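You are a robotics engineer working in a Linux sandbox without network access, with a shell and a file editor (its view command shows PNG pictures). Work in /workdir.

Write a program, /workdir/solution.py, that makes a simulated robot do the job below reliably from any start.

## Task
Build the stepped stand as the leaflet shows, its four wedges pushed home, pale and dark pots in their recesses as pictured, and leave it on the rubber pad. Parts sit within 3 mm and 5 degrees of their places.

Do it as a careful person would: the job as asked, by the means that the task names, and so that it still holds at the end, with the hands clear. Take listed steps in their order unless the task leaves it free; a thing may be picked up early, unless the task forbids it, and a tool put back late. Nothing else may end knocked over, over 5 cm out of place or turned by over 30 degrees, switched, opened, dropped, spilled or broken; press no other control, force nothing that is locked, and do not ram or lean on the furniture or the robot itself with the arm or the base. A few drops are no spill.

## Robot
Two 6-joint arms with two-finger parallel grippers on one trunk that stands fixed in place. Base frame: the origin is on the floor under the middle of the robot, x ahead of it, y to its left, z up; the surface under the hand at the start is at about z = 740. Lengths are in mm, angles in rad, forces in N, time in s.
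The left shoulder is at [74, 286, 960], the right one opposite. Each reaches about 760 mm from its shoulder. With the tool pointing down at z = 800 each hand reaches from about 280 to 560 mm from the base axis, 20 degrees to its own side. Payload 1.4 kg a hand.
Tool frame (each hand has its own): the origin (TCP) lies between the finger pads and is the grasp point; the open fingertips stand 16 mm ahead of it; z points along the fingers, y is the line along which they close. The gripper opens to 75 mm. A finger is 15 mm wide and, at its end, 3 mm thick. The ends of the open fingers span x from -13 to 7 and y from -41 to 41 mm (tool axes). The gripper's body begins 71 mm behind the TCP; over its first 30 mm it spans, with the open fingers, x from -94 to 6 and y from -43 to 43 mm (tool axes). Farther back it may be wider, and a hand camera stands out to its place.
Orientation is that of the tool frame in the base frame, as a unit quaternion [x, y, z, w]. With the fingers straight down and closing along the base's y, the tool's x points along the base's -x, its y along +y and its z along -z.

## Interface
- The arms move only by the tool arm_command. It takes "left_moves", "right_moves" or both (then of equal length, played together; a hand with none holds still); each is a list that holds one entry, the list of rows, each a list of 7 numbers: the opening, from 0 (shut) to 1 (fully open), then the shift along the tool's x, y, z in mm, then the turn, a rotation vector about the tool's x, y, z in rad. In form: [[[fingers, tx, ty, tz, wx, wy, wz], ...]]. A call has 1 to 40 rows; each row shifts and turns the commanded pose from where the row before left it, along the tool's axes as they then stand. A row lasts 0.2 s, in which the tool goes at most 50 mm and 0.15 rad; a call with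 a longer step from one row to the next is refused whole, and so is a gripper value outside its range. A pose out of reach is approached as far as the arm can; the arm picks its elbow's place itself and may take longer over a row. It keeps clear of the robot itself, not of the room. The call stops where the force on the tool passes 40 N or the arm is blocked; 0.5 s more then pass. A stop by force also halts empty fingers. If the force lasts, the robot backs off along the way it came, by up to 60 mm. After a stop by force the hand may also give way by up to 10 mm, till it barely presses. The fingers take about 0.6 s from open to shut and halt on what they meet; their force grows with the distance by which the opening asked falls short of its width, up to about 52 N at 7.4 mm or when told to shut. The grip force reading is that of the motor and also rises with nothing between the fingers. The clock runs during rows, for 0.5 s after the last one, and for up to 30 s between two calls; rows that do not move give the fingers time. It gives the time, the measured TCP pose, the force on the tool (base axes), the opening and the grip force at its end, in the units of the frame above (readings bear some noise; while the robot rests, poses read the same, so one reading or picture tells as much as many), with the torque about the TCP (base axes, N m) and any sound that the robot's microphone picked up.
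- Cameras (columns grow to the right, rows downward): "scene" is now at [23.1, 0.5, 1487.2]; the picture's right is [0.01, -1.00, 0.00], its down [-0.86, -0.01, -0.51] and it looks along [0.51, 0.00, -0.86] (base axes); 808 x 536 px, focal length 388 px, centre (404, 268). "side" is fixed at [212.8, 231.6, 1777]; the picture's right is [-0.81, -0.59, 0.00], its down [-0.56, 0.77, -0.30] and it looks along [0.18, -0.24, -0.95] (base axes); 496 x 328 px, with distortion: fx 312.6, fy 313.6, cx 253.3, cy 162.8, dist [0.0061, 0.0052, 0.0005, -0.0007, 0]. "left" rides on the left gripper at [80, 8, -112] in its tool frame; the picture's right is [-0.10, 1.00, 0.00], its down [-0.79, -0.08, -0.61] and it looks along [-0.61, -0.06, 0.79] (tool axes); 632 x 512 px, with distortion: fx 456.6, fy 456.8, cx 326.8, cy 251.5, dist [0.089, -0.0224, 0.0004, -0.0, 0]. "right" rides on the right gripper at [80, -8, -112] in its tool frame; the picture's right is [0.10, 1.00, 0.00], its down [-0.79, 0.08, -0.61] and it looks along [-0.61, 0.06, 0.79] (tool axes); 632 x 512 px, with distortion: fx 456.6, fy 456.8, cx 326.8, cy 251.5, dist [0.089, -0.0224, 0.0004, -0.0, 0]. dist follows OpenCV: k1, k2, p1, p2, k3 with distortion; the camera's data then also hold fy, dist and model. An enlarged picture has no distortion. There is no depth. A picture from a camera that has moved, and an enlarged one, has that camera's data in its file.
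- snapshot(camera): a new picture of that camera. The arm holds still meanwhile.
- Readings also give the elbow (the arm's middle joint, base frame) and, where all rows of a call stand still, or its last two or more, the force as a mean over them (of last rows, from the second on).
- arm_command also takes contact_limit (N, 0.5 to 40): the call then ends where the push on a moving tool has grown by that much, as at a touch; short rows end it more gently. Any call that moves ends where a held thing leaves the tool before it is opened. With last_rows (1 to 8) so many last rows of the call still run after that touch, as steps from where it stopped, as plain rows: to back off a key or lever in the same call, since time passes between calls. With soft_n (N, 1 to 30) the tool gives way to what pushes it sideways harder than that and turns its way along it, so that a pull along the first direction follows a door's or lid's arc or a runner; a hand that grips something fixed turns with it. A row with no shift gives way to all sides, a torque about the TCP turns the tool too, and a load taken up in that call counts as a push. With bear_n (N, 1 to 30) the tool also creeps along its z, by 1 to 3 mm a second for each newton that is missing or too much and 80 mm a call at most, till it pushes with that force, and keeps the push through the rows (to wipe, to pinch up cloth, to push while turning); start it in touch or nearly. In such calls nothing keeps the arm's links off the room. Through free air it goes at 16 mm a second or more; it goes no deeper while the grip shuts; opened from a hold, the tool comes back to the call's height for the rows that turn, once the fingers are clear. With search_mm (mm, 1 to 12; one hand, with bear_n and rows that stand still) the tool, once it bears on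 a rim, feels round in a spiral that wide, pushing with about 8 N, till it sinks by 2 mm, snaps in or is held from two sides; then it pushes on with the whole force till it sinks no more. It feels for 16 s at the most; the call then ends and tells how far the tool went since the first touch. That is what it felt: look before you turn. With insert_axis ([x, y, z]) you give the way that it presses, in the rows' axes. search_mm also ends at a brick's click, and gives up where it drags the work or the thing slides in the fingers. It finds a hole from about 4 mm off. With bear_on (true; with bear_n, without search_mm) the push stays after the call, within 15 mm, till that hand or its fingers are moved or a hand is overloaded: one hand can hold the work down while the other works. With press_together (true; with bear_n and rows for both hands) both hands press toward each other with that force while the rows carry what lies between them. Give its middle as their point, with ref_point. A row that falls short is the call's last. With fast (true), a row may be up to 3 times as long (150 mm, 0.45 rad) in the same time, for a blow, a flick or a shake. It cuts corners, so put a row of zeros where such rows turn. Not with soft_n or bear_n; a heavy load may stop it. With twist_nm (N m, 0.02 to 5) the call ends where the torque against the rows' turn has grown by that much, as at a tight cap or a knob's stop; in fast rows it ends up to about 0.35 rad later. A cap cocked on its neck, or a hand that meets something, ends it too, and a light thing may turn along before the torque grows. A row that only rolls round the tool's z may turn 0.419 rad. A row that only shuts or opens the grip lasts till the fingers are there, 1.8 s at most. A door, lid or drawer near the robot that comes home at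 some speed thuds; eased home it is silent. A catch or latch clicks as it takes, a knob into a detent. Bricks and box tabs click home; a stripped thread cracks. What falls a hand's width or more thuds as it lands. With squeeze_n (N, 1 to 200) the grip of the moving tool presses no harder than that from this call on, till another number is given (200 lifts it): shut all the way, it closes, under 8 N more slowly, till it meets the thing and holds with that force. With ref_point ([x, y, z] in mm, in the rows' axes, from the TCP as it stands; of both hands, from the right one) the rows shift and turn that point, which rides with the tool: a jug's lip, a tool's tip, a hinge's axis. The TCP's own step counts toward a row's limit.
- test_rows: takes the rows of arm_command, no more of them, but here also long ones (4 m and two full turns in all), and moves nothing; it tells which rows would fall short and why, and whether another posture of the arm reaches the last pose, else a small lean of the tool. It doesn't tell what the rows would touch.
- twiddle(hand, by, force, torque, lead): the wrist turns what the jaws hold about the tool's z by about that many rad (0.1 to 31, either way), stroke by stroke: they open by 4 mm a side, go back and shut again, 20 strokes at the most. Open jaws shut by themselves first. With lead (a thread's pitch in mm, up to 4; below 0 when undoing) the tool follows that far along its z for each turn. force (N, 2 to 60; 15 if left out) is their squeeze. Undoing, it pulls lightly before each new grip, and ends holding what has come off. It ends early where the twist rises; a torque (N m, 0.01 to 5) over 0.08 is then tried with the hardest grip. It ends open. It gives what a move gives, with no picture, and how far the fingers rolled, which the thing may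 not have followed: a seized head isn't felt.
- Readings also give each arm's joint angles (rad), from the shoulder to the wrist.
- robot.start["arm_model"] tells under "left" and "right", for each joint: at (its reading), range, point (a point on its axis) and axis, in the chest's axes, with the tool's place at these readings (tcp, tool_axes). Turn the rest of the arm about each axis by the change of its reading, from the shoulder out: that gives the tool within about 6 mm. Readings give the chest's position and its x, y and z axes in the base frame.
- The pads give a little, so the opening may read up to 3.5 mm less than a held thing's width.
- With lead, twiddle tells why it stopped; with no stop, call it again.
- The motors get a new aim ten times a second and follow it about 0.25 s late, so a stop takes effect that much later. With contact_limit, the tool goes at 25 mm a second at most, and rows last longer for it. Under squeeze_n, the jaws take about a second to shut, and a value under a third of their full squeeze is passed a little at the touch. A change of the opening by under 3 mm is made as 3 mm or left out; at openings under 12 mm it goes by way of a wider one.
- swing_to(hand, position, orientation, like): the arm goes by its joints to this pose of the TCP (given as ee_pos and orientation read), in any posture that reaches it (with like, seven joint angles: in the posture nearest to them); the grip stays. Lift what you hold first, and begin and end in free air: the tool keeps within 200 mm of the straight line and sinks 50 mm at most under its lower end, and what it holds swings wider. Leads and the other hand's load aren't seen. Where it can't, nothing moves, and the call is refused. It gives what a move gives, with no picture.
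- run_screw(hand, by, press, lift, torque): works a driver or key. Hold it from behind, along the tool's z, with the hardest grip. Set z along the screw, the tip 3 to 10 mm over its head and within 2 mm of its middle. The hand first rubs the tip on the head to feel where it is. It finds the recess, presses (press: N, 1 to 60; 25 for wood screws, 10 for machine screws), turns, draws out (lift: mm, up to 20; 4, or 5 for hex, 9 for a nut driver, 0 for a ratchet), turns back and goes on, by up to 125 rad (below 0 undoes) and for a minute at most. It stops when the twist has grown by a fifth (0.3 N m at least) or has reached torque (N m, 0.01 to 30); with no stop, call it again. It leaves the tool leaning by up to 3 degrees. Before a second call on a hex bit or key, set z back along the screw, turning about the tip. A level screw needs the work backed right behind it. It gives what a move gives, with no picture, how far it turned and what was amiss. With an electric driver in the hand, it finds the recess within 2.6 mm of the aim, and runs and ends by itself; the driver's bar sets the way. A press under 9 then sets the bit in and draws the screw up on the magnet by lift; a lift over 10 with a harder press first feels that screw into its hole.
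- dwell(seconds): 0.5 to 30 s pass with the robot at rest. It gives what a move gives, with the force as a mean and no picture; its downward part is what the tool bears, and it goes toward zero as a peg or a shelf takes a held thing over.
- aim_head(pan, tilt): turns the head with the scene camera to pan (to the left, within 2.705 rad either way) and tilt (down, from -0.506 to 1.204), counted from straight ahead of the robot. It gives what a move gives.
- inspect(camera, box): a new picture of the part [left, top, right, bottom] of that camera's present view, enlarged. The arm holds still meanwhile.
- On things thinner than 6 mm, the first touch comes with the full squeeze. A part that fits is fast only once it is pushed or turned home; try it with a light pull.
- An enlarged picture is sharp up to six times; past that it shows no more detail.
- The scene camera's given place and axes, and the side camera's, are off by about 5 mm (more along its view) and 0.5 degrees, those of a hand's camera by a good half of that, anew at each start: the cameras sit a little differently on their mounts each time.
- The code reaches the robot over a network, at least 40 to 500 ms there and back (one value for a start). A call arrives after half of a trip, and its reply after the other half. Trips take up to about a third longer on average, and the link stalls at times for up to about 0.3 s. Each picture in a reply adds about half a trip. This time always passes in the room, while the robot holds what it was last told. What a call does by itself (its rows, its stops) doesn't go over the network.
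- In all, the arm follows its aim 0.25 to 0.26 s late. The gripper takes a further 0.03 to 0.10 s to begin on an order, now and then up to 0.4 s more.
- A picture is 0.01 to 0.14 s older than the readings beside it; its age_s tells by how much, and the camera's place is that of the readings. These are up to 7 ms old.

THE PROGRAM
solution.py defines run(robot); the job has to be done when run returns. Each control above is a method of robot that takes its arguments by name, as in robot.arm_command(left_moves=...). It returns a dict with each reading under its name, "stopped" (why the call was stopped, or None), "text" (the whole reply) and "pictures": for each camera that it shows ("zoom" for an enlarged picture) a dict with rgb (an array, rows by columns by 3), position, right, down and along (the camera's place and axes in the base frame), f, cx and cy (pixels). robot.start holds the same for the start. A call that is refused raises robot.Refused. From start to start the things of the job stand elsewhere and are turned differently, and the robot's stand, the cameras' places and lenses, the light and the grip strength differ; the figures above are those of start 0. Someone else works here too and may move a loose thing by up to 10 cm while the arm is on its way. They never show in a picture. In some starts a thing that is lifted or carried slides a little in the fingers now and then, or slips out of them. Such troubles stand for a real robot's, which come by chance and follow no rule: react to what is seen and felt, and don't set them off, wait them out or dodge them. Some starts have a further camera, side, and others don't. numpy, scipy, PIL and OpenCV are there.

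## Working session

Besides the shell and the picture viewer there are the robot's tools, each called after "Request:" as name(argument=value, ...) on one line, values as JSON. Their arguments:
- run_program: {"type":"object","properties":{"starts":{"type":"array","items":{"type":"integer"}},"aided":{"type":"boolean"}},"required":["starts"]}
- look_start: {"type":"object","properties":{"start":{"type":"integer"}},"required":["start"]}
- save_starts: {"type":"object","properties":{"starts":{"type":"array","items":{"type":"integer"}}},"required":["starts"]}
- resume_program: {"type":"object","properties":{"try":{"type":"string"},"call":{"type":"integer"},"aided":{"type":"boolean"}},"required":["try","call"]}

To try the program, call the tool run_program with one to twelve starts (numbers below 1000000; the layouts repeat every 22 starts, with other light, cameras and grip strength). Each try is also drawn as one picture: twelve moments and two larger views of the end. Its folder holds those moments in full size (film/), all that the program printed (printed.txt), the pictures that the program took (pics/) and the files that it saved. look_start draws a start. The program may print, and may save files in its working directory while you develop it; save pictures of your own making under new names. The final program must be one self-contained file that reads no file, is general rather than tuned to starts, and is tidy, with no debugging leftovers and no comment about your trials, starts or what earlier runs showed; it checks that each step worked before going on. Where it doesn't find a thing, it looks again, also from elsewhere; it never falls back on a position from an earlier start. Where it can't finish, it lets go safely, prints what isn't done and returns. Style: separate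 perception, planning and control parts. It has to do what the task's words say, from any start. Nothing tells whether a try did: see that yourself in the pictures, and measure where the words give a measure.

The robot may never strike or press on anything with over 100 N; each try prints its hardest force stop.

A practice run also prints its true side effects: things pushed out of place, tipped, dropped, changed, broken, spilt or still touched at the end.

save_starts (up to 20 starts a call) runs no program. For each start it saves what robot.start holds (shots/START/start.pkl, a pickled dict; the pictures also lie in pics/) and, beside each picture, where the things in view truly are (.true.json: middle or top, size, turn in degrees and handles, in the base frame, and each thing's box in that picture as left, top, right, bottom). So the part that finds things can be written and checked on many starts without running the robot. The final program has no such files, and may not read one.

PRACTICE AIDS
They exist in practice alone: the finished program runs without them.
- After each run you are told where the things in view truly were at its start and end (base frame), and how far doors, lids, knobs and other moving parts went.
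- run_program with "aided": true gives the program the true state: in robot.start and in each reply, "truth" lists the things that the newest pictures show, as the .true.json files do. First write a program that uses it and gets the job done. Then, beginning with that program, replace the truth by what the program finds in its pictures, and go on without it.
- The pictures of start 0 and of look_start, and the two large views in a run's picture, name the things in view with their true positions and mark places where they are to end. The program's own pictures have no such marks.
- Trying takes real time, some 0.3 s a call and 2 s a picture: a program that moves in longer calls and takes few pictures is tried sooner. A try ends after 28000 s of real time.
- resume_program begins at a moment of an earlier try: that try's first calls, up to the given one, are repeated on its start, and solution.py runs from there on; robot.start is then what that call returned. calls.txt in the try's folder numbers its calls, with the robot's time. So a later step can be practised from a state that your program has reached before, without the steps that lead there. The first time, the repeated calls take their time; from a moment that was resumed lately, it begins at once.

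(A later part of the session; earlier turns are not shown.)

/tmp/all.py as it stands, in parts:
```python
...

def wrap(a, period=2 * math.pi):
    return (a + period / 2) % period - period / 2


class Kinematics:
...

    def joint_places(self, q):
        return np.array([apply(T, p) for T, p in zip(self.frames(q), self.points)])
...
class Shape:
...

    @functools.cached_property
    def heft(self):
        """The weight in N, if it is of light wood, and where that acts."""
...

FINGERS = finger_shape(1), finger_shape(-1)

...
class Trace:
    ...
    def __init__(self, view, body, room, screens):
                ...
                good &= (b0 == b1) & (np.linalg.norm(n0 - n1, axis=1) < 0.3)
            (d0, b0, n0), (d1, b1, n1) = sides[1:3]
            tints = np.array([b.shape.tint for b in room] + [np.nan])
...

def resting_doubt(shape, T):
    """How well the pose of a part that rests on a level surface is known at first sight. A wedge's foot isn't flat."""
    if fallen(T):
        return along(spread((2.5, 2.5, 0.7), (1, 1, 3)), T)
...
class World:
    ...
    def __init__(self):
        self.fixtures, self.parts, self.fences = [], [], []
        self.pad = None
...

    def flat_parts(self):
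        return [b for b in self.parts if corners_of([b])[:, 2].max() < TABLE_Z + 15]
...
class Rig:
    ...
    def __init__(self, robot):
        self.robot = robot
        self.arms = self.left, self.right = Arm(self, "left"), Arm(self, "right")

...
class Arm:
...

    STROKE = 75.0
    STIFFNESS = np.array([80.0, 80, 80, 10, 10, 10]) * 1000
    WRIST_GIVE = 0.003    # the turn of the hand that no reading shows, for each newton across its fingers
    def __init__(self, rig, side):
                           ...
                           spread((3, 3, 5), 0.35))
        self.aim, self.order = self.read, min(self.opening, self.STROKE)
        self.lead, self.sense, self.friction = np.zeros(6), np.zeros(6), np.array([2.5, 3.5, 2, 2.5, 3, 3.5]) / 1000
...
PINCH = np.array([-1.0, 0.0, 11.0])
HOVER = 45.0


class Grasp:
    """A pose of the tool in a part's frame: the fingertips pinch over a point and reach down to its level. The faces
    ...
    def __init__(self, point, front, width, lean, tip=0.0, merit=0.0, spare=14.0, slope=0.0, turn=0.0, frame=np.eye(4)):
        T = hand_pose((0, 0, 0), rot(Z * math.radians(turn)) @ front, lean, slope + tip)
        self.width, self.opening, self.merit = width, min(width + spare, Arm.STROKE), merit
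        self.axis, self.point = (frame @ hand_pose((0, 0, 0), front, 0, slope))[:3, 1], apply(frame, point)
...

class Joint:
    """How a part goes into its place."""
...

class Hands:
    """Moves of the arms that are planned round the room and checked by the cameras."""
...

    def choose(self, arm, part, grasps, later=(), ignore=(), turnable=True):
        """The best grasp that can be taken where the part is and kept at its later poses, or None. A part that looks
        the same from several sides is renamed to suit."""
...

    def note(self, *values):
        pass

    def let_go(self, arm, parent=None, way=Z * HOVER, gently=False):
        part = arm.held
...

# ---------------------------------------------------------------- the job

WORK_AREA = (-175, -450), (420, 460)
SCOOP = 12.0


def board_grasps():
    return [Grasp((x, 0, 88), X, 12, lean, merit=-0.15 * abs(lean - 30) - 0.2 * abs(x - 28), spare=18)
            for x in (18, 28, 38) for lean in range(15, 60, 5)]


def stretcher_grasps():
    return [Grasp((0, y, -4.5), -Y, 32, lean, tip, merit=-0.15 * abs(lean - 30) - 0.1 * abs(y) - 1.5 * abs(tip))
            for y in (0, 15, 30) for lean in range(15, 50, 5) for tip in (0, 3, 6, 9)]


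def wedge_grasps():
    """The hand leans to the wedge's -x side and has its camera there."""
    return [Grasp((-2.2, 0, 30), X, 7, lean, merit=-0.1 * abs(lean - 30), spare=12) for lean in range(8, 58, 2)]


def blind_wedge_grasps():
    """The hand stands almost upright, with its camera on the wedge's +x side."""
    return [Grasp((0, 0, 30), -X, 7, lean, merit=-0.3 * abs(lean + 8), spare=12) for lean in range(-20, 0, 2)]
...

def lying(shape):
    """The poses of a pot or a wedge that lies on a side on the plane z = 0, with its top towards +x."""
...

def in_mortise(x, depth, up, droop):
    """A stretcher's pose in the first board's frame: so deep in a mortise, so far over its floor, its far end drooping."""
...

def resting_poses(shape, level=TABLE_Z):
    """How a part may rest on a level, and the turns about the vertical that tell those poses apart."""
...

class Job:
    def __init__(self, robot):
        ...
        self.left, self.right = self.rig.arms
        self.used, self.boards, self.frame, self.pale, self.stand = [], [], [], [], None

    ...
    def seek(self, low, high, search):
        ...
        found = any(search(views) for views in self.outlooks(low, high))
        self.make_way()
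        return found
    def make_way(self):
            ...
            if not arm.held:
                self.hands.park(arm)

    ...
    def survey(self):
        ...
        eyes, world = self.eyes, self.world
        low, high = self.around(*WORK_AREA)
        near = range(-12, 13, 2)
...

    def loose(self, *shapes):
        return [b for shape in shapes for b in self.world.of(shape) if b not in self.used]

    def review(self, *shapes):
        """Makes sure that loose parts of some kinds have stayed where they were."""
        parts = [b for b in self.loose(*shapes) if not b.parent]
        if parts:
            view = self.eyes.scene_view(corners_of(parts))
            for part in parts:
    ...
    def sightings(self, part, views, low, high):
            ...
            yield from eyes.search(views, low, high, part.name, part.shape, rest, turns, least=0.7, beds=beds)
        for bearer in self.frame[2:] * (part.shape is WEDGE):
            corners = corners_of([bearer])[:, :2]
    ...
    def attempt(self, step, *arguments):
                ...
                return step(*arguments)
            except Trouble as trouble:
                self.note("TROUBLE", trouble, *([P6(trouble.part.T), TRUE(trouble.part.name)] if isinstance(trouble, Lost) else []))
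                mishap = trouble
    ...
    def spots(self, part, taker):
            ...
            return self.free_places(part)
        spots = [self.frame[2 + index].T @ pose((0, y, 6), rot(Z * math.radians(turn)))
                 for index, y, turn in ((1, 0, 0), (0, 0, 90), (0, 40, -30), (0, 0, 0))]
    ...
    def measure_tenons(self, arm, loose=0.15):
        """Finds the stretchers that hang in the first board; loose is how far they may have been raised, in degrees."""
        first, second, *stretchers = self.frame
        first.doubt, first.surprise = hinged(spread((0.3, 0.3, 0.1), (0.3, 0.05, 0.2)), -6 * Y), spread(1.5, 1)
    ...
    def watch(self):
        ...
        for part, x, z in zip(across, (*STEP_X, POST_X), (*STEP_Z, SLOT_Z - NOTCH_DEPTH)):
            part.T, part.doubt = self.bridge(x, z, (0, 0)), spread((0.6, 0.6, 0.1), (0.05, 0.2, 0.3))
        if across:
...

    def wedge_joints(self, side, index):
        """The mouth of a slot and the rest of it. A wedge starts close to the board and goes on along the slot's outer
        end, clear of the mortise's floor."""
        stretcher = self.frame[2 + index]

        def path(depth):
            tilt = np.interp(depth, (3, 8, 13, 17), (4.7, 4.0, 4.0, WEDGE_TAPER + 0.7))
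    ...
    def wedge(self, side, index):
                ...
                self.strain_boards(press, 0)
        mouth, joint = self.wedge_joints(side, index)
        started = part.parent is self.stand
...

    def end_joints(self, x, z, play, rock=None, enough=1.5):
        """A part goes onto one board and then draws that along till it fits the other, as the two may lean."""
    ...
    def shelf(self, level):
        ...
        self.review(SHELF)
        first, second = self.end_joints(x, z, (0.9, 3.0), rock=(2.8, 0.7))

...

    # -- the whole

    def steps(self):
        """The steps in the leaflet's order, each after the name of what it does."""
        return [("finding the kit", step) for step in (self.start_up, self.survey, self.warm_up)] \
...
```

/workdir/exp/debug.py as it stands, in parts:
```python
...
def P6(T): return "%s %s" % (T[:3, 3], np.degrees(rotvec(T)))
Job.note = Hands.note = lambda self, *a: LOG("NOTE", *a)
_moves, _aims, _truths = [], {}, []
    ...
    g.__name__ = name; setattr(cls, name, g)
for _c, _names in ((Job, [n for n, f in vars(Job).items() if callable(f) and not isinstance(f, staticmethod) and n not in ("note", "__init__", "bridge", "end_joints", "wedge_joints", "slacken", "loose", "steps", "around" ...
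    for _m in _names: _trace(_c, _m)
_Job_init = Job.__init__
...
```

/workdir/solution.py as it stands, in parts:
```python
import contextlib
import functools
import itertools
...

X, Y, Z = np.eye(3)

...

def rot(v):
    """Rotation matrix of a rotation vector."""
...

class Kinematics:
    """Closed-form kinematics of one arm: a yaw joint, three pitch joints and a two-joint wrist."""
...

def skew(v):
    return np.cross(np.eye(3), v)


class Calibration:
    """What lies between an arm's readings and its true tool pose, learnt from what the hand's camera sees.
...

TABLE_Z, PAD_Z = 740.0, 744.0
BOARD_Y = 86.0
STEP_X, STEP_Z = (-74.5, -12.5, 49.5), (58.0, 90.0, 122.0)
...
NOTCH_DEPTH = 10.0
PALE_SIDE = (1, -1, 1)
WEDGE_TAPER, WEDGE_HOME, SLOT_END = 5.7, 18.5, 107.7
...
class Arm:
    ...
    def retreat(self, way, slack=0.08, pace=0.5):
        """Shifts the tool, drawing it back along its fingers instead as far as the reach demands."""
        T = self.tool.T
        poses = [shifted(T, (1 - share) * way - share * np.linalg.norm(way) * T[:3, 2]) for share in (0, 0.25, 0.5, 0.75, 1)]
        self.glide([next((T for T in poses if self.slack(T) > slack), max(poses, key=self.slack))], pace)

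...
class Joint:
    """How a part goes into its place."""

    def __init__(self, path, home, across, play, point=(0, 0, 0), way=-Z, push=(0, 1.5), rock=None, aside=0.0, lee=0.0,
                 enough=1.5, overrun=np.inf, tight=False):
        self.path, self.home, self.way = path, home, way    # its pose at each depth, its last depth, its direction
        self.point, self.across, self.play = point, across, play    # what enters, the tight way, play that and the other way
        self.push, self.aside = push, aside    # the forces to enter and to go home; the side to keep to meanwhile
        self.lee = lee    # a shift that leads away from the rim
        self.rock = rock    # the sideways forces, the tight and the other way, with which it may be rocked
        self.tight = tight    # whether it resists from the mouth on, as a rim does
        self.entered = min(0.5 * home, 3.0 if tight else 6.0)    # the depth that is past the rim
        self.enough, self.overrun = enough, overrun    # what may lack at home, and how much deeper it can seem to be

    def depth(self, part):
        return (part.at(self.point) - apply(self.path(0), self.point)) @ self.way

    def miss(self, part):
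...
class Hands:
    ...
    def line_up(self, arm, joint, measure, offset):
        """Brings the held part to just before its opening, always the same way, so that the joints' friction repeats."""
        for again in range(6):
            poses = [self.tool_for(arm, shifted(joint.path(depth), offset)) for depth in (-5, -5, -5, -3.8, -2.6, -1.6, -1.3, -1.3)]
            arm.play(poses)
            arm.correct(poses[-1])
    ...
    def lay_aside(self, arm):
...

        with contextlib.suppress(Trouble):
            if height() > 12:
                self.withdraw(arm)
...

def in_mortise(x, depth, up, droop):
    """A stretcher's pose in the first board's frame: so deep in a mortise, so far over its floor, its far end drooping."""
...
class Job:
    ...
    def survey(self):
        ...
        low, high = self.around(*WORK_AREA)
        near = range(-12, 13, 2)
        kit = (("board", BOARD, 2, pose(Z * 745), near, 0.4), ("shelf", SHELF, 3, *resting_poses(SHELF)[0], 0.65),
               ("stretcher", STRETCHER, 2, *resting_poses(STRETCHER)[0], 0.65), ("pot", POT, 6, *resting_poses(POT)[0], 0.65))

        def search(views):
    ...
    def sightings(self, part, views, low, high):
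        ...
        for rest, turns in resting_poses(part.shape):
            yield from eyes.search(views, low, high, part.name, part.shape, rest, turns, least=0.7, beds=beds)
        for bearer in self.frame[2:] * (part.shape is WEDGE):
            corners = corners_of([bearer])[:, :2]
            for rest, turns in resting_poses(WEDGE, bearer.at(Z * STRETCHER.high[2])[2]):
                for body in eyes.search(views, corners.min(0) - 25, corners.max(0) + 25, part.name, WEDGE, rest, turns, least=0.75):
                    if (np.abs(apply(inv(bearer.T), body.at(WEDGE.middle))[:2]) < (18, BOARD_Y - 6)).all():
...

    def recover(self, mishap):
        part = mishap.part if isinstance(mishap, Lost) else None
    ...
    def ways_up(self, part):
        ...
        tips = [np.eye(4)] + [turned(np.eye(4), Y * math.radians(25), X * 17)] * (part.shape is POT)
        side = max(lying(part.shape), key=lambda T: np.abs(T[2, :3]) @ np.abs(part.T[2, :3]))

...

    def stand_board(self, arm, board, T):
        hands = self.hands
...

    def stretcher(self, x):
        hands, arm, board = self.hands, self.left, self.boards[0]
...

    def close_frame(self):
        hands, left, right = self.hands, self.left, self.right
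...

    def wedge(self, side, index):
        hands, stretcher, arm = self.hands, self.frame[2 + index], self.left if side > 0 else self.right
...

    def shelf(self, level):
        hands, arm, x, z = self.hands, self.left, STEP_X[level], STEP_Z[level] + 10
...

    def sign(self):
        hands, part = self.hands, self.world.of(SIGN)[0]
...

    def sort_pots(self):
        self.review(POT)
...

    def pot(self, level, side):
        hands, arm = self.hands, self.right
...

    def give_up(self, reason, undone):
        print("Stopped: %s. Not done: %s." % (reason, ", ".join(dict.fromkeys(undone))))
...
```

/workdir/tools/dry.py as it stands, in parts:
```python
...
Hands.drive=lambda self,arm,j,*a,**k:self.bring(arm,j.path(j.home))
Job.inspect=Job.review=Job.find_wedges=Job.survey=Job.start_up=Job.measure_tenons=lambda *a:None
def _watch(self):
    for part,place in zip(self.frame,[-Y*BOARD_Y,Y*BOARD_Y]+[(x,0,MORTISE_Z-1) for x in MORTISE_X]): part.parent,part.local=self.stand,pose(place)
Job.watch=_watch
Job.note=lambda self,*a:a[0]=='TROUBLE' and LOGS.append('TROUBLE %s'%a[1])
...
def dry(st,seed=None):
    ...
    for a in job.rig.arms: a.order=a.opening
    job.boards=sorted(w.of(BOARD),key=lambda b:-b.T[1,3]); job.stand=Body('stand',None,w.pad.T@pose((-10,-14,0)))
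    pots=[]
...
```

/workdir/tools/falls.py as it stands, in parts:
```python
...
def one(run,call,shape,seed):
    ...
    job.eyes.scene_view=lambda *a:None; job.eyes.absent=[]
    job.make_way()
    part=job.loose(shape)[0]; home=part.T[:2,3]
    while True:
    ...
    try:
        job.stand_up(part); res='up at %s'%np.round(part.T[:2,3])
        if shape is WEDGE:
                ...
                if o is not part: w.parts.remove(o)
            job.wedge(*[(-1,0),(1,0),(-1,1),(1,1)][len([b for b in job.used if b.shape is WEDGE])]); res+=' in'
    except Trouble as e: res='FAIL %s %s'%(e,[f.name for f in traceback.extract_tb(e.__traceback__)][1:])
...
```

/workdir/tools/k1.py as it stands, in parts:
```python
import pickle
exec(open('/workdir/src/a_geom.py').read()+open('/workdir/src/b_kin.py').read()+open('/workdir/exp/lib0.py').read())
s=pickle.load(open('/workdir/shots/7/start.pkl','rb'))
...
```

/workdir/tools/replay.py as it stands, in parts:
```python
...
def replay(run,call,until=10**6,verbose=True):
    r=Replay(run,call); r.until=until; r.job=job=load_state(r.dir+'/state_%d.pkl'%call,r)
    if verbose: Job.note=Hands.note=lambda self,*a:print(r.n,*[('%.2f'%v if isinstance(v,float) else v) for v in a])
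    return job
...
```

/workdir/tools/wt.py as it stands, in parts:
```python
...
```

```bash
cd /workdir && cp -r src old/src_059 && cp -r exp old/exp_059 && cp -r tools old/tools_059 && cat > /tmp/refactor.py <<'EOF'
import re
exec(open('/workdir/tools/ed.py').read())
A='/workdir/src/a_geom.py'
job=open(J).read(); hands=open(I).read()
def method(name, text=None):
    text=job if text is None else text
    m=re.search(r'^    def %s\(.*?(?=^    def |^    # -- |^def |^class |\Z)'%name, text, re.S|re.M); assert m, name
    return m.group(0).rstrip('\n')+'\n'
def top(first,last,text=None):
    text=job if text is None else text
    return text[text.index(first):text.index(last)].rstrip('\n')+'\n'
FRAME_M='slacken fit_frame watch spans measure_tenons tenon_ends bridge'.split()
SCOUT_M='outlooks seek start_up survey find_sign warm_up find_wedges review sightings find'.split()
PORTER_M='fetch shift room_at easiest free_places spots choose_at nearer_arms pass_on ways_up stand_up'.split()
def convert(text, owner):
    fr='self.' if owner=='frame' else 'self.frame.'
    text=text.replace('self.frame[2 + index]','@F@stretchers[index]').replace('self.frame[2:]','@F@stretchers')
    text=text.replace('first, second, *stretchers = self.frame','(first, second), stretchers = @F@boards, @F@stretchers')
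    text=re.sub(r'self\.frame\b(?![.\[])','@F@parts()',text)
    text=re.sub(r'self\.stand\b','@F@base',text)
    text=re.sub(r'self\.boards\b','@F@boards',text)
    for n in FRAME_M: text=re.sub(r'self\.%s\b'%n,'@F@'+n,text)
    text=text.replace('@F@',fr)
    if owner!='scout':
        for n in SCOUT_M: text=re.sub(r'self\.%s\b'%n,'self.scout.'+n,text)
    if owner!='porter':
        for n in PORTER_M: text=re.sub(r'self\.%s\b'%n,'self.porter.'+n,text)
    text=text.replace('self.make_way','self.hands.make_way').replace('self.used','self.world.placed')
    text=text.replace('self.loose(','self.world.loose(').replace('self.around(','self.world.around(')
    if owner in('scout','porter'): text=text.replace('self.left','self.rig.left').replace('self.right','self.rig.right')
    return text
def body(names, owner): return '\n'.join(convert(method(n),owner) for n in names)

open('/workdir/src/f_frame.py','w').write('''

class Frame:
    """The stand's boards and stretchers as the cameras measure them. Once they are joined, they ride on one base."""

    def __init__(self, world, eyes):
        self.world, self.eyes = world, eyes
        self.base = Body("stand", None, np.eye(4))
        self.boards, self.stretchers = [], []

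    def parts(self):
        return self.boards + self.stretchers

    def closed(self):
        return any(board.parent is self.base for board in self.boards)

'''+body('measure_tenons tenon_ends slacken fit_frame watch spans bridge'.split(),'frame'))

def function(name, args, old_args):
    t=method(name).replace('(self, '+old_args,'('+args)
    return re.sub(r'^    ','',t,flags=re.M)
wj=function('wedge_joints','stretcher, side','side, index').replace('    stretcher = self.frame[2 + index]\n\n','')
ej=function('end_joints','frame, x, z','x, z').replace('self.stand','frame.base').replace('self.bridge','frame.bridge')
grasp=top('class Grasp:','class Joint:',hands); joint=top('class Joint:','class Hands:',hands)
open('/workdir/src/g_ways.py','w').write('''

# ---------------------------------------------------------------- planning: how each part is held

PINCH = np.array([-1.0, 0.0, 11.0])


'''+grasp.replace('Arm.STROKE','STROKE')+'\n\n'+top('def board_grasps','def lying(')+'\n\n'+top('@functools.cache\ndef fallen_grasps','def in_mortise')+'''

# ---------------------------------------------------------------- planning: how each part goes into its place

'''+joint+'\n\n'+wj+'\n\n'+ej+'\n\n'+top('def in_mortise','def resting_poses'))
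sub(F,'def resting_doubt(',top('def lying(','@functools.cache\ndef fallen_grasps')+'\n\n'+top('def resting_poses','class Job:')+'\n\ndef resting_doubt(')
cut(I,'PINCH = ','class Hands:','HOVER = 45.0\n\n\n')
sub(I,'    def choose(self',method('make_way').replace('self.hands.','self.').replace('(self):\n','(self):\n        """Takes the free hands out of the scene camera\'s sight."""\n')+'\n    def choose(self')
sub(F,'        self.fixtures, self.parts, self.fences = [], [], []','        self.fixtures, self.parts, self.placed, self.fences = [], [], [], []')
sub(F,'    def flat_parts(self):','''    def loose(self, *shapes):
        return [b for shape in shapes for b in self.of(shape) if b not in self.placed]

    def around(self, low, high):
        """A rectangle given from the pad's middle."""
        return self.pad.T[:2, 3] + low, self.pad.T[:2, 3] + high

    def flat_parts(self):''')
sub(H,'    STROKE = 75.0\n',''); sub(H,'self.STROKE','STROKE',True)
sub(C,'FINGERS = finger_shape(1), finger_shape(-1)','FINGERS, STROKE = (finger_shape(1), finger_shape(-1)), 75.0')

open('/workdir/src/i_scout.py','w').write('''

# ---------------------------------------------------------------- finding the kit, and what has gone astray

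WORK_AREA = (-175, -450), (420, 460)


class Scout:
    """Looks for things, from as many places as it takes."""

    def __init__(self, hands, frame):
        self.hands, self.frame = hands, frame
        self.rig, self.world, self.eyes = hands.rig, hands.world, hands.eyes

'''+body(SCOUT_M,'scout')+'''

# ---------------------------------------------------------------- getting hold of parts

class Porter:
    """Brings a part into a hand the way it is needed, by a detour where it lies awkwardly."""

    def __init__(self, hands, frame, scout):
        self.hands, self.frame, self.scout = hands, frame, scout
        self.rig, self.world = hands.rig, hands.world

'''+body(PORTER_M,'porter'))

rest=lambda names: body(names.split(),'job')
open(J,'w').write('''

# ---------------------------------------------------------------- the job

SCOOP = 12.0


class Job:
    """The leaflet's steps."""

    def __init__(self, robot):
        self.rig, self.world = Rig(robot), World()
        self.eyes = Eyes(self.rig, self.world)
        self.frame = Frame(self.world, self.eyes)
        self.hands = Hands(self.rig, self.world, self.eyes)
        self.scout = Scout(self.hands, self.frame)
        self.porter = Porter(self.hands, self.frame, self.scout)
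        self.left, self.right = self.rig.arms
        self.pale = []

    # -- the frame

'''+rest('hold stand_board first_board stretcher second_board raise_tenons thread_on close_frame strain_boards square_frame')
+'\n    # -- wedges, shelves, sign and pots\n\n'+rest('leave wedge shelf sign sort_pots pot inspect')
+'\n    # -- the whole\n\n'+rest('steps attempt recover give_up')+'''
    def run(self):
        steps = self.steps()
        for index, (_, *step) in enumerate(steps):
            try:
                self.attempt(*step)
            except Exception as trouble:
                return self.give_up(trouble, [name for name, *_ in steps[index:]])
        print("The stand is built.")


def run(robot):
    Job(robot).run()
''')
S='/workdir/src/i_scout.py'
sub(S,'self.frame.base = Body("stand", None, world.pad.T @ pose((-10, -14, 0)))','self.frame.base.T = world.pad.T @ pose((-10, -14, 0))')
sub(J,'self.frame.parts() = [*self.frame.boards, *sorted(self.world.of(STRETCHER), key=lambda b: b.T[0, 3])]','self.frame.stretchers = sorted(self.world.of(STRETCHER), key=lambda b: b.T[0, 3])')
sub(J,'if self.frame.parts() and self.frame[0].parent is self.frame.base:','if self.frame.closed():')
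sub(J,'hands, arm, (first, _, *stretchers) = self.hands, self.right, self.frame.parts()','hands, arm, first, stretchers = self.hands, self.right, self.frame.boards[0], self.frame.stretchers')
sub(J,'self.wedge_joints(side, index)','wedge_joints(stretcher, side)')
sub(J,'self.end_joints(','end_joints(self.frame, ',True)
sub(J,'except Trouble as trouble:\n                self.note','except (Trouble, ValueError) as trouble:\n                self.note')
sub(I,'    def note(self, *values):\n        pass\n\n','')
s=open(K).read(); open(K,'w').write(s.replace(method('joint_places',s)+'\n',''))
s=open(A).read(); open(A,'w').write(s[:s.index('\n\ndef wrap')])
sub(V,'(d0, b0, n0), (d1, b1, n1) = sides[1:3]','(_, b0, n0), (_, b1, n1) = sides[1:3]')
EOF
python3 /tmp/refactor.py && cat src/*.py > /tmp/all.py && python3 tools/unused.py /tmp/all.py && ls src && cat > tools/attrs.py <<'EOF'
"""static check of attribute chains"""
import ast,sys
t=ast.parse(open(sys.argv[1]).read()); C={}
for c in t.body:
    if isinstance(c,ast.ClassDef):
        C[c.name]={n.name for n in c.body if isinstance(n,ast.FunctionDef)}|{x.id for n in c.body if isinstance(n,ast.Assign) for x in ast.walk(n) if isinstance(x,ast.Name) and isinstance(x.ctx,ast.Store)}|{n.attr for n in ast.walk(c) if isinstance(n,ast.Attribute) and isinstance(n.ctx,ast.Store) and isinstance(n.value,ast.Name) and n.value.id=='self'}|{'note'}
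K=dict(hands='Hands',eyes='Eyes',world='World',rig='Rig',scout='Scout',porter='Porter',frame='Frame',arm='Arm',left='Arm',right='Arm',giver='Arm',joint='Joint',mouth='Joint',grasp='Grasp',part='Body',board='Body',base='Body',kin='Kinematics',calibration='Calibration',fit='Fit',view='View')
for c in t.body:
    for n in ast.walk(c):
        if isinstance(n,ast.Attribute):
            v=n.value; name=v.id if isinstance(v,ast.Name) else v.attr if isinstance(v,ast.Attribute) else None
            k=c.name if name=='self' else K.get(name)
            if k and n.attr not in C[k]|{'T'}: print(n.lineno,c.name,ast.unparse(n))
        if isinstance(n,ast.Subscript) and ast.unparse(n.value)=='self.frame': print(n.lineno,'subscript')
EOF
python3 tools/attrs.py /tmp/all.py; awk 'length>128 && !/self.note/{print FILENAME":"FNR": "$0}' src/*.py | wc -l
```

```text
unused []
undefined ['P6', 'TRUE']
a_geom.py
b_kin.py
c_shapes.py
d_vision.py
e_find.py
f_eyes.py
f_frame.py
g_plan.py
g_ways.py
h_arm.py
i_hands.py
i_scout.py
j_job.py
13
```

```bash
cd /workdir && awk 'length>124 && !/self.note/{print FILENAME":"FNR": "$0}' src/*.py | sed 's/^src\///; s/:  */: /' | cut -c1-175
```

```text
c_shapes.py:178: FRAME = Shape([solid + place for shape, place in zip((BOARD, BOARD, STRETCHER, STRETCHER), FRAME_PLACES) for solid in shape.solids])
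c_shapes.py:181: RACK = Shape([block((-80, 80.5), y, (0, z)) for y, z in (((-44, 44), 5), ((-44, -32.8), 20), ((-19.2, 19.2), 20), ((32.8, 44), 20))])
f_eyes.py:216: good = count >= 25 and strength >= min(0.5, faintest + 0.1) and not any(self.refutes(fit, b, faintest) for b in expect) \
g_ways.py:68: return [Grasp(point, sense * X, width, -sense * slant, 0, -0.1 * abs(slant - 45) - 0.4 * abs(turn), spare, 0, turn, frame)
g_ways.py:100: self.point, self.across, self.play = point, across, play    # what enters, the tight way, play that and the other way
g_ways.py:124: return -7 < proud.mean() < self.enough + 1.2 and proud.max() < self.enough + 2.5 and np.linalg.norm(self.miss(part)) < 4.5
h_arm.py:187: poses = [shifted(T, (1 - share) * way - share * np.linalg.norm(way) * T[:3, 2]) for share in (0, 0.25, 0.5, 0.75, 1)]
i_hands.py:135: for part.surprise, faintest, points in [(0.01 * usual, 0.7, None)] * (part.shape is WEDGE and scene is None) + tries:
i_hands.py:158: poses = [self.tool_for(arm, shifted(joint.path(depth), offset)) for depth in (-5, -5, -5, -3.8, -2.6, -1.6, -1.3, -1.3)]
i_hands.py:213: for vigour, least in ((1.45, -9), (1.9, min(-3, first - 1)), (2.4, first + 1)) if joint.tight else ((1.25, -9), (1.5, -9)):
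i_scout.py:23: poses = [hand_pose((np.clip(x - back, 240, 440), y, 1010), X, lean) for back, lean in ((60, -15), (140, 0), (220, 10))]
i_scout.py:69: ("stretcher", STRETCHER, 2, *resting_poses(STRETCHER)[0], 0.65), ("pot", POT, 6, *resting_poses(POT)[0], 0.65))
i_scout.py:74: world.parts += eyes.search(views, low, high, name, shape, rest, turns, count - len(world.of(shape)), least=least)
i_scout.py:154: for body in eyes.search(views, corners.min(0) - 25, corners.max(0) + 25, part.name, WEDGE, rest, turns, least=0.75):
i_scout.py:305: tops = [b.T @ pose(Z * b.shape.high[2]) for b in self.world.of(RACK) + self.frame.stretchers if part.shape is WEDGE]
j_job.py:118: self.hold(arm, second, [self.frame.base.T @ pose(Y * BOARD_Y), second.T @ pose(Z * 6, rot(X * -math.radians(SCOOP)))])
j_job.py:176: joint = pose((0, arm.sign * (BOARD_Y - share * press), MORTISE_Z), rot(X * -arm.sign * math.radians(share * turn)))
j_job.py:282: forks = Joint(lambda depth: self.frame.bridge(POST_X, SLOT_Z + 22, (depth, depth)), 16, self.frame.base.T[:3, 0], (1.5, 4),
j_job.py:313: joint = Joint(lambda depth: shelf.T @ pose((0, side * RECESS_Y, 10 - depth)), 4.5, self.frame.base.T[:3, 1], (1.6, 2.4),
j_job.py:323: self.porter.fetch(arm, [b for b in self.world.loose(POT) if (b in self.pale) == (PALE_SIDE[level] == side)], pot_grasps(), later)
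```

```bash
cd /workdir && cat >> tools/ed.py <<'EOF'
A_,FR,W,S=['/workdir/src/'+n+'.py' for n in 'a_geom f_frame g_ways i_scout'.split()]
EOF
cat > /tmp/e7.py <<'EOF'
exec(open('/workdir/tools/ed.py').read())
sub(A_,'import contextlib\n','''"""Builds the stepped pot stand with two arms.

Perception fits solid models of the kit to the edges in the cameras' pictures, which also tells each arm's errors.
Planning chooses grasps, routes and the parts' ways into their joints. Control lines each part up by sight, presses it
home and checks it. Lengths are in mm, forces in N, and poses are 4 x 4 matrices."""

import contextlib
''')
sub(A_,'X, Y, Z = np.eye(3)','\n# ---------------------------------------------------------------- geometry\n\nX, Y, Z = np.eye(3)')
sub(K,'class Kinematics:','# ---------------------------------------------------------------- the arms\' kinematics\n\nclass Kinematics:')
sub(K,'def skew(v):\n    return np.cross(np.eye(3), v)\n\n\n','')
sub(A_,'def rot(v):','def skew(v):\n    return np.cross(np.eye(3), v)\n\n\ndef rot(v):')
sub(C,'FRAME = Shape([solid + place for shape, place in zip((BOARD, BOARD, STRETCHER, STRETCHER), FRAME_PLACES) for solid in shape.solids])',
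 'FRAME = Shape(np.vstack([shape.solids + place for shape, place in zip([BOARD] * 2 + [STRETCHER] * 2, FRAME_PLACES)]))')
sub(C,'RACK = Shape([block((-80, 80.5), y, (0, z)) for y, z in (','RACK = Shape([block((-80, 80.5), y, (0, z))\n              for y, z in (')
sub(C,'TABLE_Z, PAD_Z = 740.0, 744.0\n','TABLE_Z, PAD_Z = 740.0, 744.0\n')
sub(C,'PALE_SIDE = (1, -1, 1)','PALE_SIDE = (1, -1, 1)    # the leaflet has the pale pot on the left (1) or the right, from the lowest shelf up')
sub(F,'''        good = count >= 25 and strength >= min(0.5, faintest + 0.1) and not any(self.refutes(fit, b, faintest) for b in expect) \\
''','''        good = count >= 25 and strength >= min(0.5, faintest + 0.1) \\
            and not any(self.refutes(fit, b, faintest) for b in expect) \\
''')
sub(W,'''        return [Grasp(point, sense * X, width, -sense * slant, 0, -0.1 * abs(slant - 45) - 0.4 * abs(turn), spare, 0, turn, frame)
''','''        return [Grasp(point, sense * X, width, -sense * slant, merit=-0.1 * abs(slant - 45) - 0.4 * abs(turn),
                      spare=spare, turn=turn, frame=frame)
''')
cut(W,'    """How a part goes into its place."""','    def depth(self','''    """How a part goes into its place.

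    path: its pose at each depth; home: its last depth; way: its direction; point: what enters first.
    across: the tight way; play, rock: the room, and the force with which it may be rocked, that way and the other.
    push: the forces to enter and to go home; aside: the side to keep to meanwhile; lee: a shift away from the rim.
    enough: what may lack at home; overrun: how much deeper it can seem; tight: whether it resists from the mouth on."""

    def __init__(self, path, home, across, play, point=(0, 0, 0), way=-Z, push=(0, 1.5), rock=None, aside=0.0, lee=0.0,
                 enough=1.5, overrun=np.inf, tight=False):
        self.path, self.home, self.way, self.point = path, home, way, point
        self.across, self.play, self.rock = across, play, rock
        self.push, self.aside, self.lee = push, aside, lee
        self.enough, self.overrun, self.tight = enough, overrun, tight
        self.entered = min(0.5 * home, 3.0 if tight else 6.0)

''')
sub(W,'proud.max() < self.enough + 2.5 and np','proud.max() < self.enough + 2.5 \\\n            and np')
sub(H,'''        T = self.tool.T
        poses = [shifted(T, (1 - share) * way - share * np.linalg.norm(way) * T[:3, 2]) for share in (0, 0.25, 0.5, 0.75, 1)]
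''','''        back = -np.linalg.norm(way) * self.tool.T[:3, 2]
        poses = [shifted(self.tool.T, (1 - share) * way + share * back) for share in (0, 0.25, 0.5, 0.75, 1)]
''')
sub(I,'''        for part.surprise, faintest, points in [(0.01 * usual, 0.7, None)] * (part.shape is WEDGE and scene is None) + tries:
''','''        if part.shape is WEDGE and scene is None:
            tries.insert(0, (0.01 * usual, 0.7, None))
        for part.surprise, faintest, points in tries:
''')
sub(I,'''        for again in range(6):
            poses = [self.tool_for(arm, shifted(joint.path(depth), offset)) for depth in (-5, -5, -5, -3.8, -2.6, -1.6, -1.3, -1.3)]
''','''        depths = -5, -5, -5, -3.8, -2.6, -1.6, -1.3, -1.3
        for again in range(6):
            poses = [self.tool_for(arm, shifted(joint.path(depth), offset)) for depth in depths]
''')
sub(I,'''        for vigour, least in ((1.45, -9), (1.9, min(-3, first - 1)), (2.4, first + 1)) if joint.tight else ((1.25, -9), (1.5, -9)):
''','''        stages = ((1.45, -9), (1.9, min(-3, first - 1)), (2.4, first + 1)) if joint.tight else ((1.25, -9), (1.5, -9))
        for vigour, least in stages:
''')
sub(S,'1010), X, lean) for back, lean','1010), X, lean)\n                     for back, lean')
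sub(S,'''        kit = (("board", BOARD, 2, pose(Z * 745), near, 0.4), ("shelf", SHELF, 3, *resting_poses(SHELF)[0], 0.65),
               ("stretcher", STRETCHER, 2, *resting_poses(STRETCHER)[0], 0.65), ("pot", POT, 6, *resting_poses(POT)[0], 0.65))
''','''        kit = (("board", BOARD, 2, pose(Z * (TABLE_Z + 5)), range(-12, 13, 2), 0.4),
               ("shelf", SHELF, 3, *resting_poses(SHELF)[0], 0.65),
               ("stretcher", STRETCHER, 2, *resting_poses(STRETCHER)[0], 0.65),
               ("pot", POT, 6, *resting_poses(POT)[0], 0.65))
''')
sub(S,'        near = range(-12, 13, 2)\n','')
sub(S,'count - len(world.of(shape)), least=least)','count - len(world.of(shape)), least)')
sub(S,'''            corners = corners_of([bearer])[:, :2]
''','''            corners = corners_of([bearer])[:, :2]
            low, high = corners.min(0) - 25, corners.max(0) + 25
''')
sub(S,'eyes.search(views, corners.min(0) - 25, corners.max(0) + 25, part.name','eyes.search(views, low, high, part.name')
sub(S,'''            tops = [b.T @ pose(Z * b.shape.high[2]) for b in self.world.of(RACK) + self.frame.stretchers if part.shape is WEDGE]
''','')
sub(S,'''        side = max(lying(part.shape)''','''        bearers = self.world.of(RACK) + self.frame.stretchers if part.shape is WEDGE else []
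        tops = [b.T @ pose(Z * b.shape.high[2]) for b in bearers]
        side = max(lying(part.shape)''')
sub(J,'''        self.hold(arm, second, [self.frame.base.T @ pose(Y * BOARD_Y), second.T @ pose(Z * 6, rot(X * -math.radians(SCOOP)))])
''','''        leaning = second.T @ pose(Z * 6, rot(X * -math.radians(SCOOP)))
        self.hold(arm, second, [self.frame.base.T @ pose(Y * BOARD_Y), leaning])
''')
sub(J,'''                joint = pose((0, arm.sign * (BOARD_Y - share * press), MORTISE_Z), rot(X * -arm.sign * math.radians(share * turn)))
''','''                outward = rot(X * -arm.sign * math.radians(share * turn))
                joint = pose((0, arm.sign * (BOARD_Y - share * press), MORTISE_Z), outward)
''')
sub(J,'''        forks = Joint(lambda depth: self.frame.bridge(POST_X, SLOT_Z + 22, (depth, depth)), 16, self.frame.base.T[:3, 0], (1.5, 4),
                      push=(0, 0), enough=4)
''','''        forks = fork_joint(self.frame)
''')
sub(J,'''        joint = Joint(lambda depth: shelf.T @ pose((0, side * RECESS_Y, 10 - depth)), 4.5, self.frame.base.T[:3, 1], (1.6, 2.4),
                      push=(0, 1), rock=(2.5, 2.5), enough=0.8)
''','''        joint = recess_joint(self.frame, shelf, side)
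''')
sub(W,'def in_mortise(','''def fork_joint(frame):
    """The forks on the boards' posts, which lead the sign to its slots."""
    return Joint(lambda depth: frame.bridge(POST_X, SLOT_Z + 22, (depth, depth)), 16, frame.base.T[:3, 0], (1.5, 4),
                 push=(0, 0), enough=4)


def recess_joint(frame, shelf, side):
    return Joint(lambda depth: shelf.T @ pose((0, side * RECESS_Y, 10 - depth)), 4.5, frame.base.T[:3, 1], (1.6, 2.4),
                 push=(0, 1), rock=(2.5, 2.5), enough=0.8)


def in_mortise(''')
sub(J,'''        self.porter.fetch(arm, [b for b in self.world.loose(POT) if (b in self.pale) == (PALE_SIDE[level] == side)], pot_grasps(), later)
''','''        pots = [part for part in self.world.loose(POT) if (part in self.pale) == (PALE_SIDE[level] == side)]
        self.porter.fetch(arm, pots, pot_grasps(), later)
''')
for p in (FR,): sub(p,'fit_frame','fit',True)
for name,doc in (('stand_board(self, arm, board, T)','Stands a board on the pad, and keeps hold of it.'),
                 ('stretcher(self, x)','The left hand pushes a stretcher through a mortise of the board that the right hand holds.'),
                 ('close_frame(self)','Both hands push the boards home against the stretchers\' shoulders.'),
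                 ('wedge(self, side, index)','Drives a wedge into the slot at one side of a stretcher.'),
                 ('shelf(self, level)','Lays a shelf over the tabs of one step.'),
                 ('sign(self)','Lowers the sign through the posts\' forks until its notches sit on them.'),
                 ('sort_pots(self)','Tells the three pale pots from the dark ones.'),
                 ('pot(self, level, side)','Sets a pot of the leaflet\'s colour into one recess.'),
                 ('recover(self, mishap)','Backs off, measures the frame afresh, finds what was lost and stands up what has fallen.'),
                 ('give_up(self, reason, undone)','Says what is left to do, frees the hands and takes them clear.')):
    sub(J,'    def %s:\n'%name,'    def %s:\n        """%s"""\n'%(name,doc))
sub(J,'with contextlib.suppress(Trouble):\n                if arm.held:','with contextlib.suppress(Trouble, ValueError):\n                if arm.held:')
EOF
python3 /tmp/e7.py
cat > tools/final.py <<'EOF'
"""prints the final program: src without the development notes"""
import glob,sys
s=''.join(open(f).read() for f in sorted(glob.glob('/workdir/src/*.py')))
sys.stdout.write(''.join(l for l in s.splitlines(True) if not l.strip().startswith('self.note(')))
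EOF
cat > tools/build.sh <<'EOF'
#!/bin/sh
# build.sh [dev [extra files]] : solution.py from src (with the development harness if "dev")
cd /workdir
if [ "$1" = dev ]; then shift; cat src/*.py exp/state.py exp/debug.py "$@" > solution.py; else python3 tools/final.py > solution.py; fi
python3 -m py_compile solution.py && rm -rf __pycache__
EOF
python3 - <<'EOF'
exec(open('/workdir/tools/ed.py').read())
D='/workdir/exp/debug.py'
sub(D,'Job.note = Hands.note =','Job.note = Hands.note = Frame.note = Scout.note = Porter.note =')
cut(D,'for _c, _names in ((Job,','    for _m in _names','''_names_of = lambda c: [n for n, f in vars(c).items() if callable(f) and n not in ("note", "__init__", "steps", "room_at", "run", "choose_at")]
def _job_run(self):
    steps = self.steps()
    for self.done, (_, *step) in enumerate(steps):
        try: self.attempt(*step)
        except Exception as trouble:
            LOG('\\n'.join(l for l in traceback.format_exc().split('\\n') if l.strip(' ~^') and ' in g' not in l and 'f(self, *a' not in l))
            return self.give_up(trouble, [name for name, *_ in steps[self.done:]])
    print("The stand is built.")
Job.run = _job_run
for _c, _names in ((Job, _names_of(Job)), (Scout, _names_of(Scout)), (Porter, _names_of(Porter)), (Frame, ("watch", "measure_tenons")), (Hands, ("choose", "take", "let_go")), (Planner, ("route",))):
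''')
EOF
tools/build.sh && python3 tools/unused.py solution.py && python3 tools/attrs.py solution.py; wc -l solution.py; awk 'length>125' solution.py | wc -l; grep -n "note\|TRUE\|P6" solution.py; cat tools/dev.py tools/fake.py | head -60; tail -12 tools/dry.py
```

```text
unused []
undefined []
2689 solution.py
0
import glob, pickle, time, json, sys
for _f in sorted(glob.glob('/workdir/src/*.py')): exec(compile(open(_f).read(), _f, 'exec'))
from mont import mont
np.set_printoptions(precision=2, suppress=True, linewidth=200)
def camT(p):
    R=np.array([p['right'],p['down'],p['along']]).T
    u,_,vt=np.linalg.svd(R); return pose(p['position'],u@vt)
def load(run):
    d=glob.glob('/workdir/runs/%03d_*'%run)[0] if isinstance(run,int) else run
    L=pickle.load(open(d+'/log.pkl','rb'))
    for i,l in enumerate(L): l['pic']['rgb']=cv2.imread(d+'/s%03d.png'%i)[...,::-1].copy()
    return L
def draw(fit, view, scale=1.0, gain=1.3):
    im=np.clip(255*(view.rgb[...,::-1]/255.)**(1/gain),0,255).astype(np.uint8)
    im=cv2.resize(im,None,fx=scale,fy=scale,interpolation=cv2.INTER_CUBIC); k=0
    for t in fit.traces:
        v=fit.votes[k:k+len(t)]; k+=len(t)
        if t.view is not view: continue
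        for p,s in zip(view.project(t.body.at(t.local))[0],v):
            c=(0,255,0) if s>0.5 else (0,255,255) if s>0.2 else (0,0,255)
            cv2.circle(im,tuple(np.rint(((p+.5)*scale-.5)*16).astype(int)),16,c,-1,cv2.LINE_AA,4)
    return im
def show(b):
    T=b.T; return '%s %s %s'%(b.name,np.round(T[:3,3],2),np.round(np.degrees(rotvec(T)),2))
exec(open('/workdir/exp/state.py').read())
def P6(T): return '%s %s' % (T[:3, 3], np.degrees(rotvec(T)))
from scene import *
LAY=pickle.load(open('/workdir/tools/layouts.pkl','rb'))
class FakeRobot:
    def __init__(s,st): s.start=pickle.load(open('/workdir/shots/%d/start.pkl'%st,'rb'))
def put(arm,T):
    arm.q=arm.posture(T); arm.read=arm.kin.forward(arm.q); arm.calibration.follow(arm.q,arm.read); arm.refresh()
def fake(st):
    job=Job(FakeRobot(st)); w=job.world; L=LAY[st]; p=L['p']; S=truth_scene(st)
    w.set_pad(pose((*p,744)))
    w.parts+=[Body('board',BOARD,b.T) for b in S['board']]+[Body('shelf',SHELF,T) for _,T in L['sh']]+[Body('stretcher',STRETCHER,T) for _,T in L['sr']]+[Body('pot',POT,T) for _,T in L['po']]
    w.parts+=[Body('wedge',WEDGE,b.T) for b in S['wedge']]+[Body('sign',SIGN,pose((p[0]+175,p[1],745)))]
    w.fixtures+=[Body('rack',RACK,pose((p[0]-16,p[1]-205,740))),Body('wh',WEDGE_HOLDER,pose((p[0]+155,p[1]-310,740))),Body('sh',SIGN_HOLDER,pose((p[0]+175,p[1],740))),Body('leaflet',LEAFLET,pose((p[0]+255,p[1]+30,740)))]
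    for a in job.rig.arms: put(a,job.hands.rest_pose(a))
    return job
def frame(job,off):
    w=job.world; S=w.pad.T@pose((*off,0))
    for b,s in zip(w.of(BOARD),(-1,1)): b.T=S@pose(Y*s*BOARD_Y)
    for b,x in zip(w.of(STRETCHER),MORTISE_X): b.T=S@pose((x,0,27))
    return S
        if np.linalg.norm(T[:2,3]-(74,-286))<655 and all(np.linalg.norm(T[:3,3]-o.T[:3,3])>75 for o in pots) and Obstacles([b for b in w.things()+w.fences if b.shape is not TABLE]).clearance([(POT,T,0)],9)>(3 if T[1,3]-w.pad.T[1,3]<-390 else 8): pots.append(Body('pot',POT,T))
    w.parts+=pots; job.pale=[pots[i] for i in rng.permutation(6)[:3]]; job.sort_pots=lambda:None
    t=time.time()
    try:
        with contextlib.redirect_stdout(None): job.run()
        res='ok'
    except Exception as e: res='FAIL step %d %s %r'%(job.done,traceback.extract_tb(e.__traceback__)[-1].name,e)
    print(st,seed,np.round(w.pad.T[:2,3]),'%.0fs'%(time.time()-t),res,' '.join(LOGS) if '-v' in sys.argv or res!='ok' else ' '.join(l for l in LOGS if l[0] in 'RsT' or l[1:3] in ('po','sh','si')),flush=True)
    return job
if __name__=='__main__':
    for a in sys.argv[1:]:
        if a!='-v': dry(*map(int,a.split(':')))
```

```bash
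cd /workdir && python3 - <<'EOF'
exec(open('/workdir/tools/ed.py').read())
D='/workdir/tools/dry.py'
sub(D,'Job.inspect=Job.review=Job.find_wedges=Job.survey=Job.start_up=Job.measure_tenons=lambda *a:None','Job.inspect=Scout.review=Scout.find_wedges=Scout.survey=Scout.start_up=Frame.measure_tenons=Hands.note=lambda *a:None')
sub(D,'zip(self.frame,','zip(self.parts(),'); sub(D,'=self.stand,pose(place)','=self.base,pose(place)'); sub(D,'Job.watch=','Frame.watch=')
sub(D,'self.boards','self.frame.boards',True); sub(D,'self.stand','self.frame.base',True)
sub(D,"job.boards=sorted(w.of(BOARD),key=lambda b:-b.T[1,3]); job.stand=Body('stand',None,w.pad.T@pose((-10,-14,0)))","job.frame.boards=sorted(w.of(BOARD),key=lambda b:-b.T[1,3]); job.frame.base.T=w.pad.T@pose((-10,-14,0))")
sub(D,"'FAIL step %d %s %r'%(job.done,","'FAIL %s %s %r'%([f.name for f in traceback.extract_tb(e.__traceback__)],")
D='/workdir/tools/falls.py'
sub(D,'job.make_way','job.hands.make_way'); sub(D,'job.loose','w.loose',True); sub(D,'job.stand_up','job.porter.stand_up'); sub(D,'job.used','w.placed')
sub('/workdir/tools/replay.py','Job.note=Hands.note=','Job.note=Hands.note=Frame.note=')
sub('/workdir/tools/wt.py','job.watch()','job.frame.watch()')
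EOF
cd tools && (timeout 550 python3 dry.py 0 3 7 | cut -c1-250 > /tmp/a.txt & timeout 550 python3 dry.py 5 11 16 | cut -c1-250 > /tmp/b.txt; wait; cat /tmp/a.txt /tmp/b.txt); cat score.py | head -40
```

```text
0 None [415.   0.] 46s ok RAKE62/40 lsh30/-1 lsh30/-1 lsh30/-1 lsi60/-4 rpo25/-0 rpo25/-0 rpo25/-0 rpo25/-0 rpo35/-2 rpo30/-1
3 None [ 315. -100.] 29s ok lsh30/-1 lsh30/-1 RIM32/5 lsh30/-1 lsi45/-2 rpo25/-0 rpo25/-0 rpo25/-0 rpo35/-2 rpo40/-13 rpo60/-5
7 None [415.   0.] 50s ok RAKE32/35 lsh30/-1 lsh30/-1 lsh30/-1 lsi60/-4 rpo25/-0 rpo15/-2 rpo40/-2 rpo25/-0 rpo30/-1 rpo40/-2
5 None [365. -50.] 30s ok lsh30/-1 lsh30/-1 lsh30/-1 lsi55/-4 rpo25/-0 rpo25/-0 rpo25/-0 rpo35/-2 rpo50/-4 rpo15/-2
11 None [415.   0.] 48s ok RAKE42/40 lsh30/-1 lsh30/-1 lsh30/-1 lsi60/-4 rpo25/-0 rpo25/-0 rpo50/-4 rpo30/-1 rpo55/-4 rpo50/-9
16 None [415.   0.] 44s ok lsh30/-1 lsh30/-1 lsh30/-1 lsi60/-4 rpo25/-0 rpo25/-0 rpo25/-0 rpo25/-0 rpo45/-9 rpo45/-3
"""score.py RUNPREFIX: where the parts truly ended, in the frame of the two boards"""
import pickle,sys,glob,numpy as np
np.set_printoptions(precision=1,suppress=True,linewidth=200)
for d in sorted(glob.glob('/workdir/runs/%s*'%sys.argv[1])):
    try: tr=pickle.load(open(d+'/truths.pkl','rb'))[-1][3]
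    except Exception: continue
    tr=tr.get('things',tr) if isinstance(tr,dict) else tr or []
    of=lambda w:[x for x in tr if w in x['name']]
    B=sorted((np.array(x['centre']) for x in of('board')),key=lambda c:c[1])
    if len(B)<2: continue
    y=(B[1]-B[0])*(1,1,0); span=np.linalg.norm(y); y/=span; R=np.array([np.cross(y,(0,0,1)),y,(0,0,1)]); o=(B[0]+B[1])/2*(1,1,0)+(0,0,744)
    goals={'stretcher':[(x,0,27.6) for x in (-64.5,59.5)],'wedge':[(x,s*100,35.5) for x in (-64.5,59.5) for s in (1,-1)],'shelf':[(x,0,z+5) for x,z in zip((-74.5,-12.5,49.5),(58,90,122))],'sign':[(93,0,183-10+22.6)],'pot':[(x,s*40,z+33.5) for x,z in zip((-74.5,-12.5,49.5),(58,90,122)) for s in (1,-1)]}
    out=[]
    for w,G in goals.items():
        e=[]
        for x in of(w):
            if 'holder' in x['name']: continue
            p=R@(np.array(x['centre'])-o); g=min(G,key=lambda g:np.linalg.norm(p-g))
            e.append('far' if np.linalg.norm(p-g)>20 else '%.0f,%.0f,%.1f'%tuple(p-g) if w=='wedge' or np.linalg.norm(p-g)>2 else '.')
        out.append(w[:3]+' '+' '.join(e))
    print(d.split('/')[-1],'span %.0f'%span,' | '.join(out))
```

```bash
cd /workdir && tools/build.sh dev && rm -rf old/src_060 && cp -r src old/src_060 && df -h /workdir | tail -1 && du -sh runs
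```

```text
/dev/vda        252G   24G   59G  29% /
22G	runs
```

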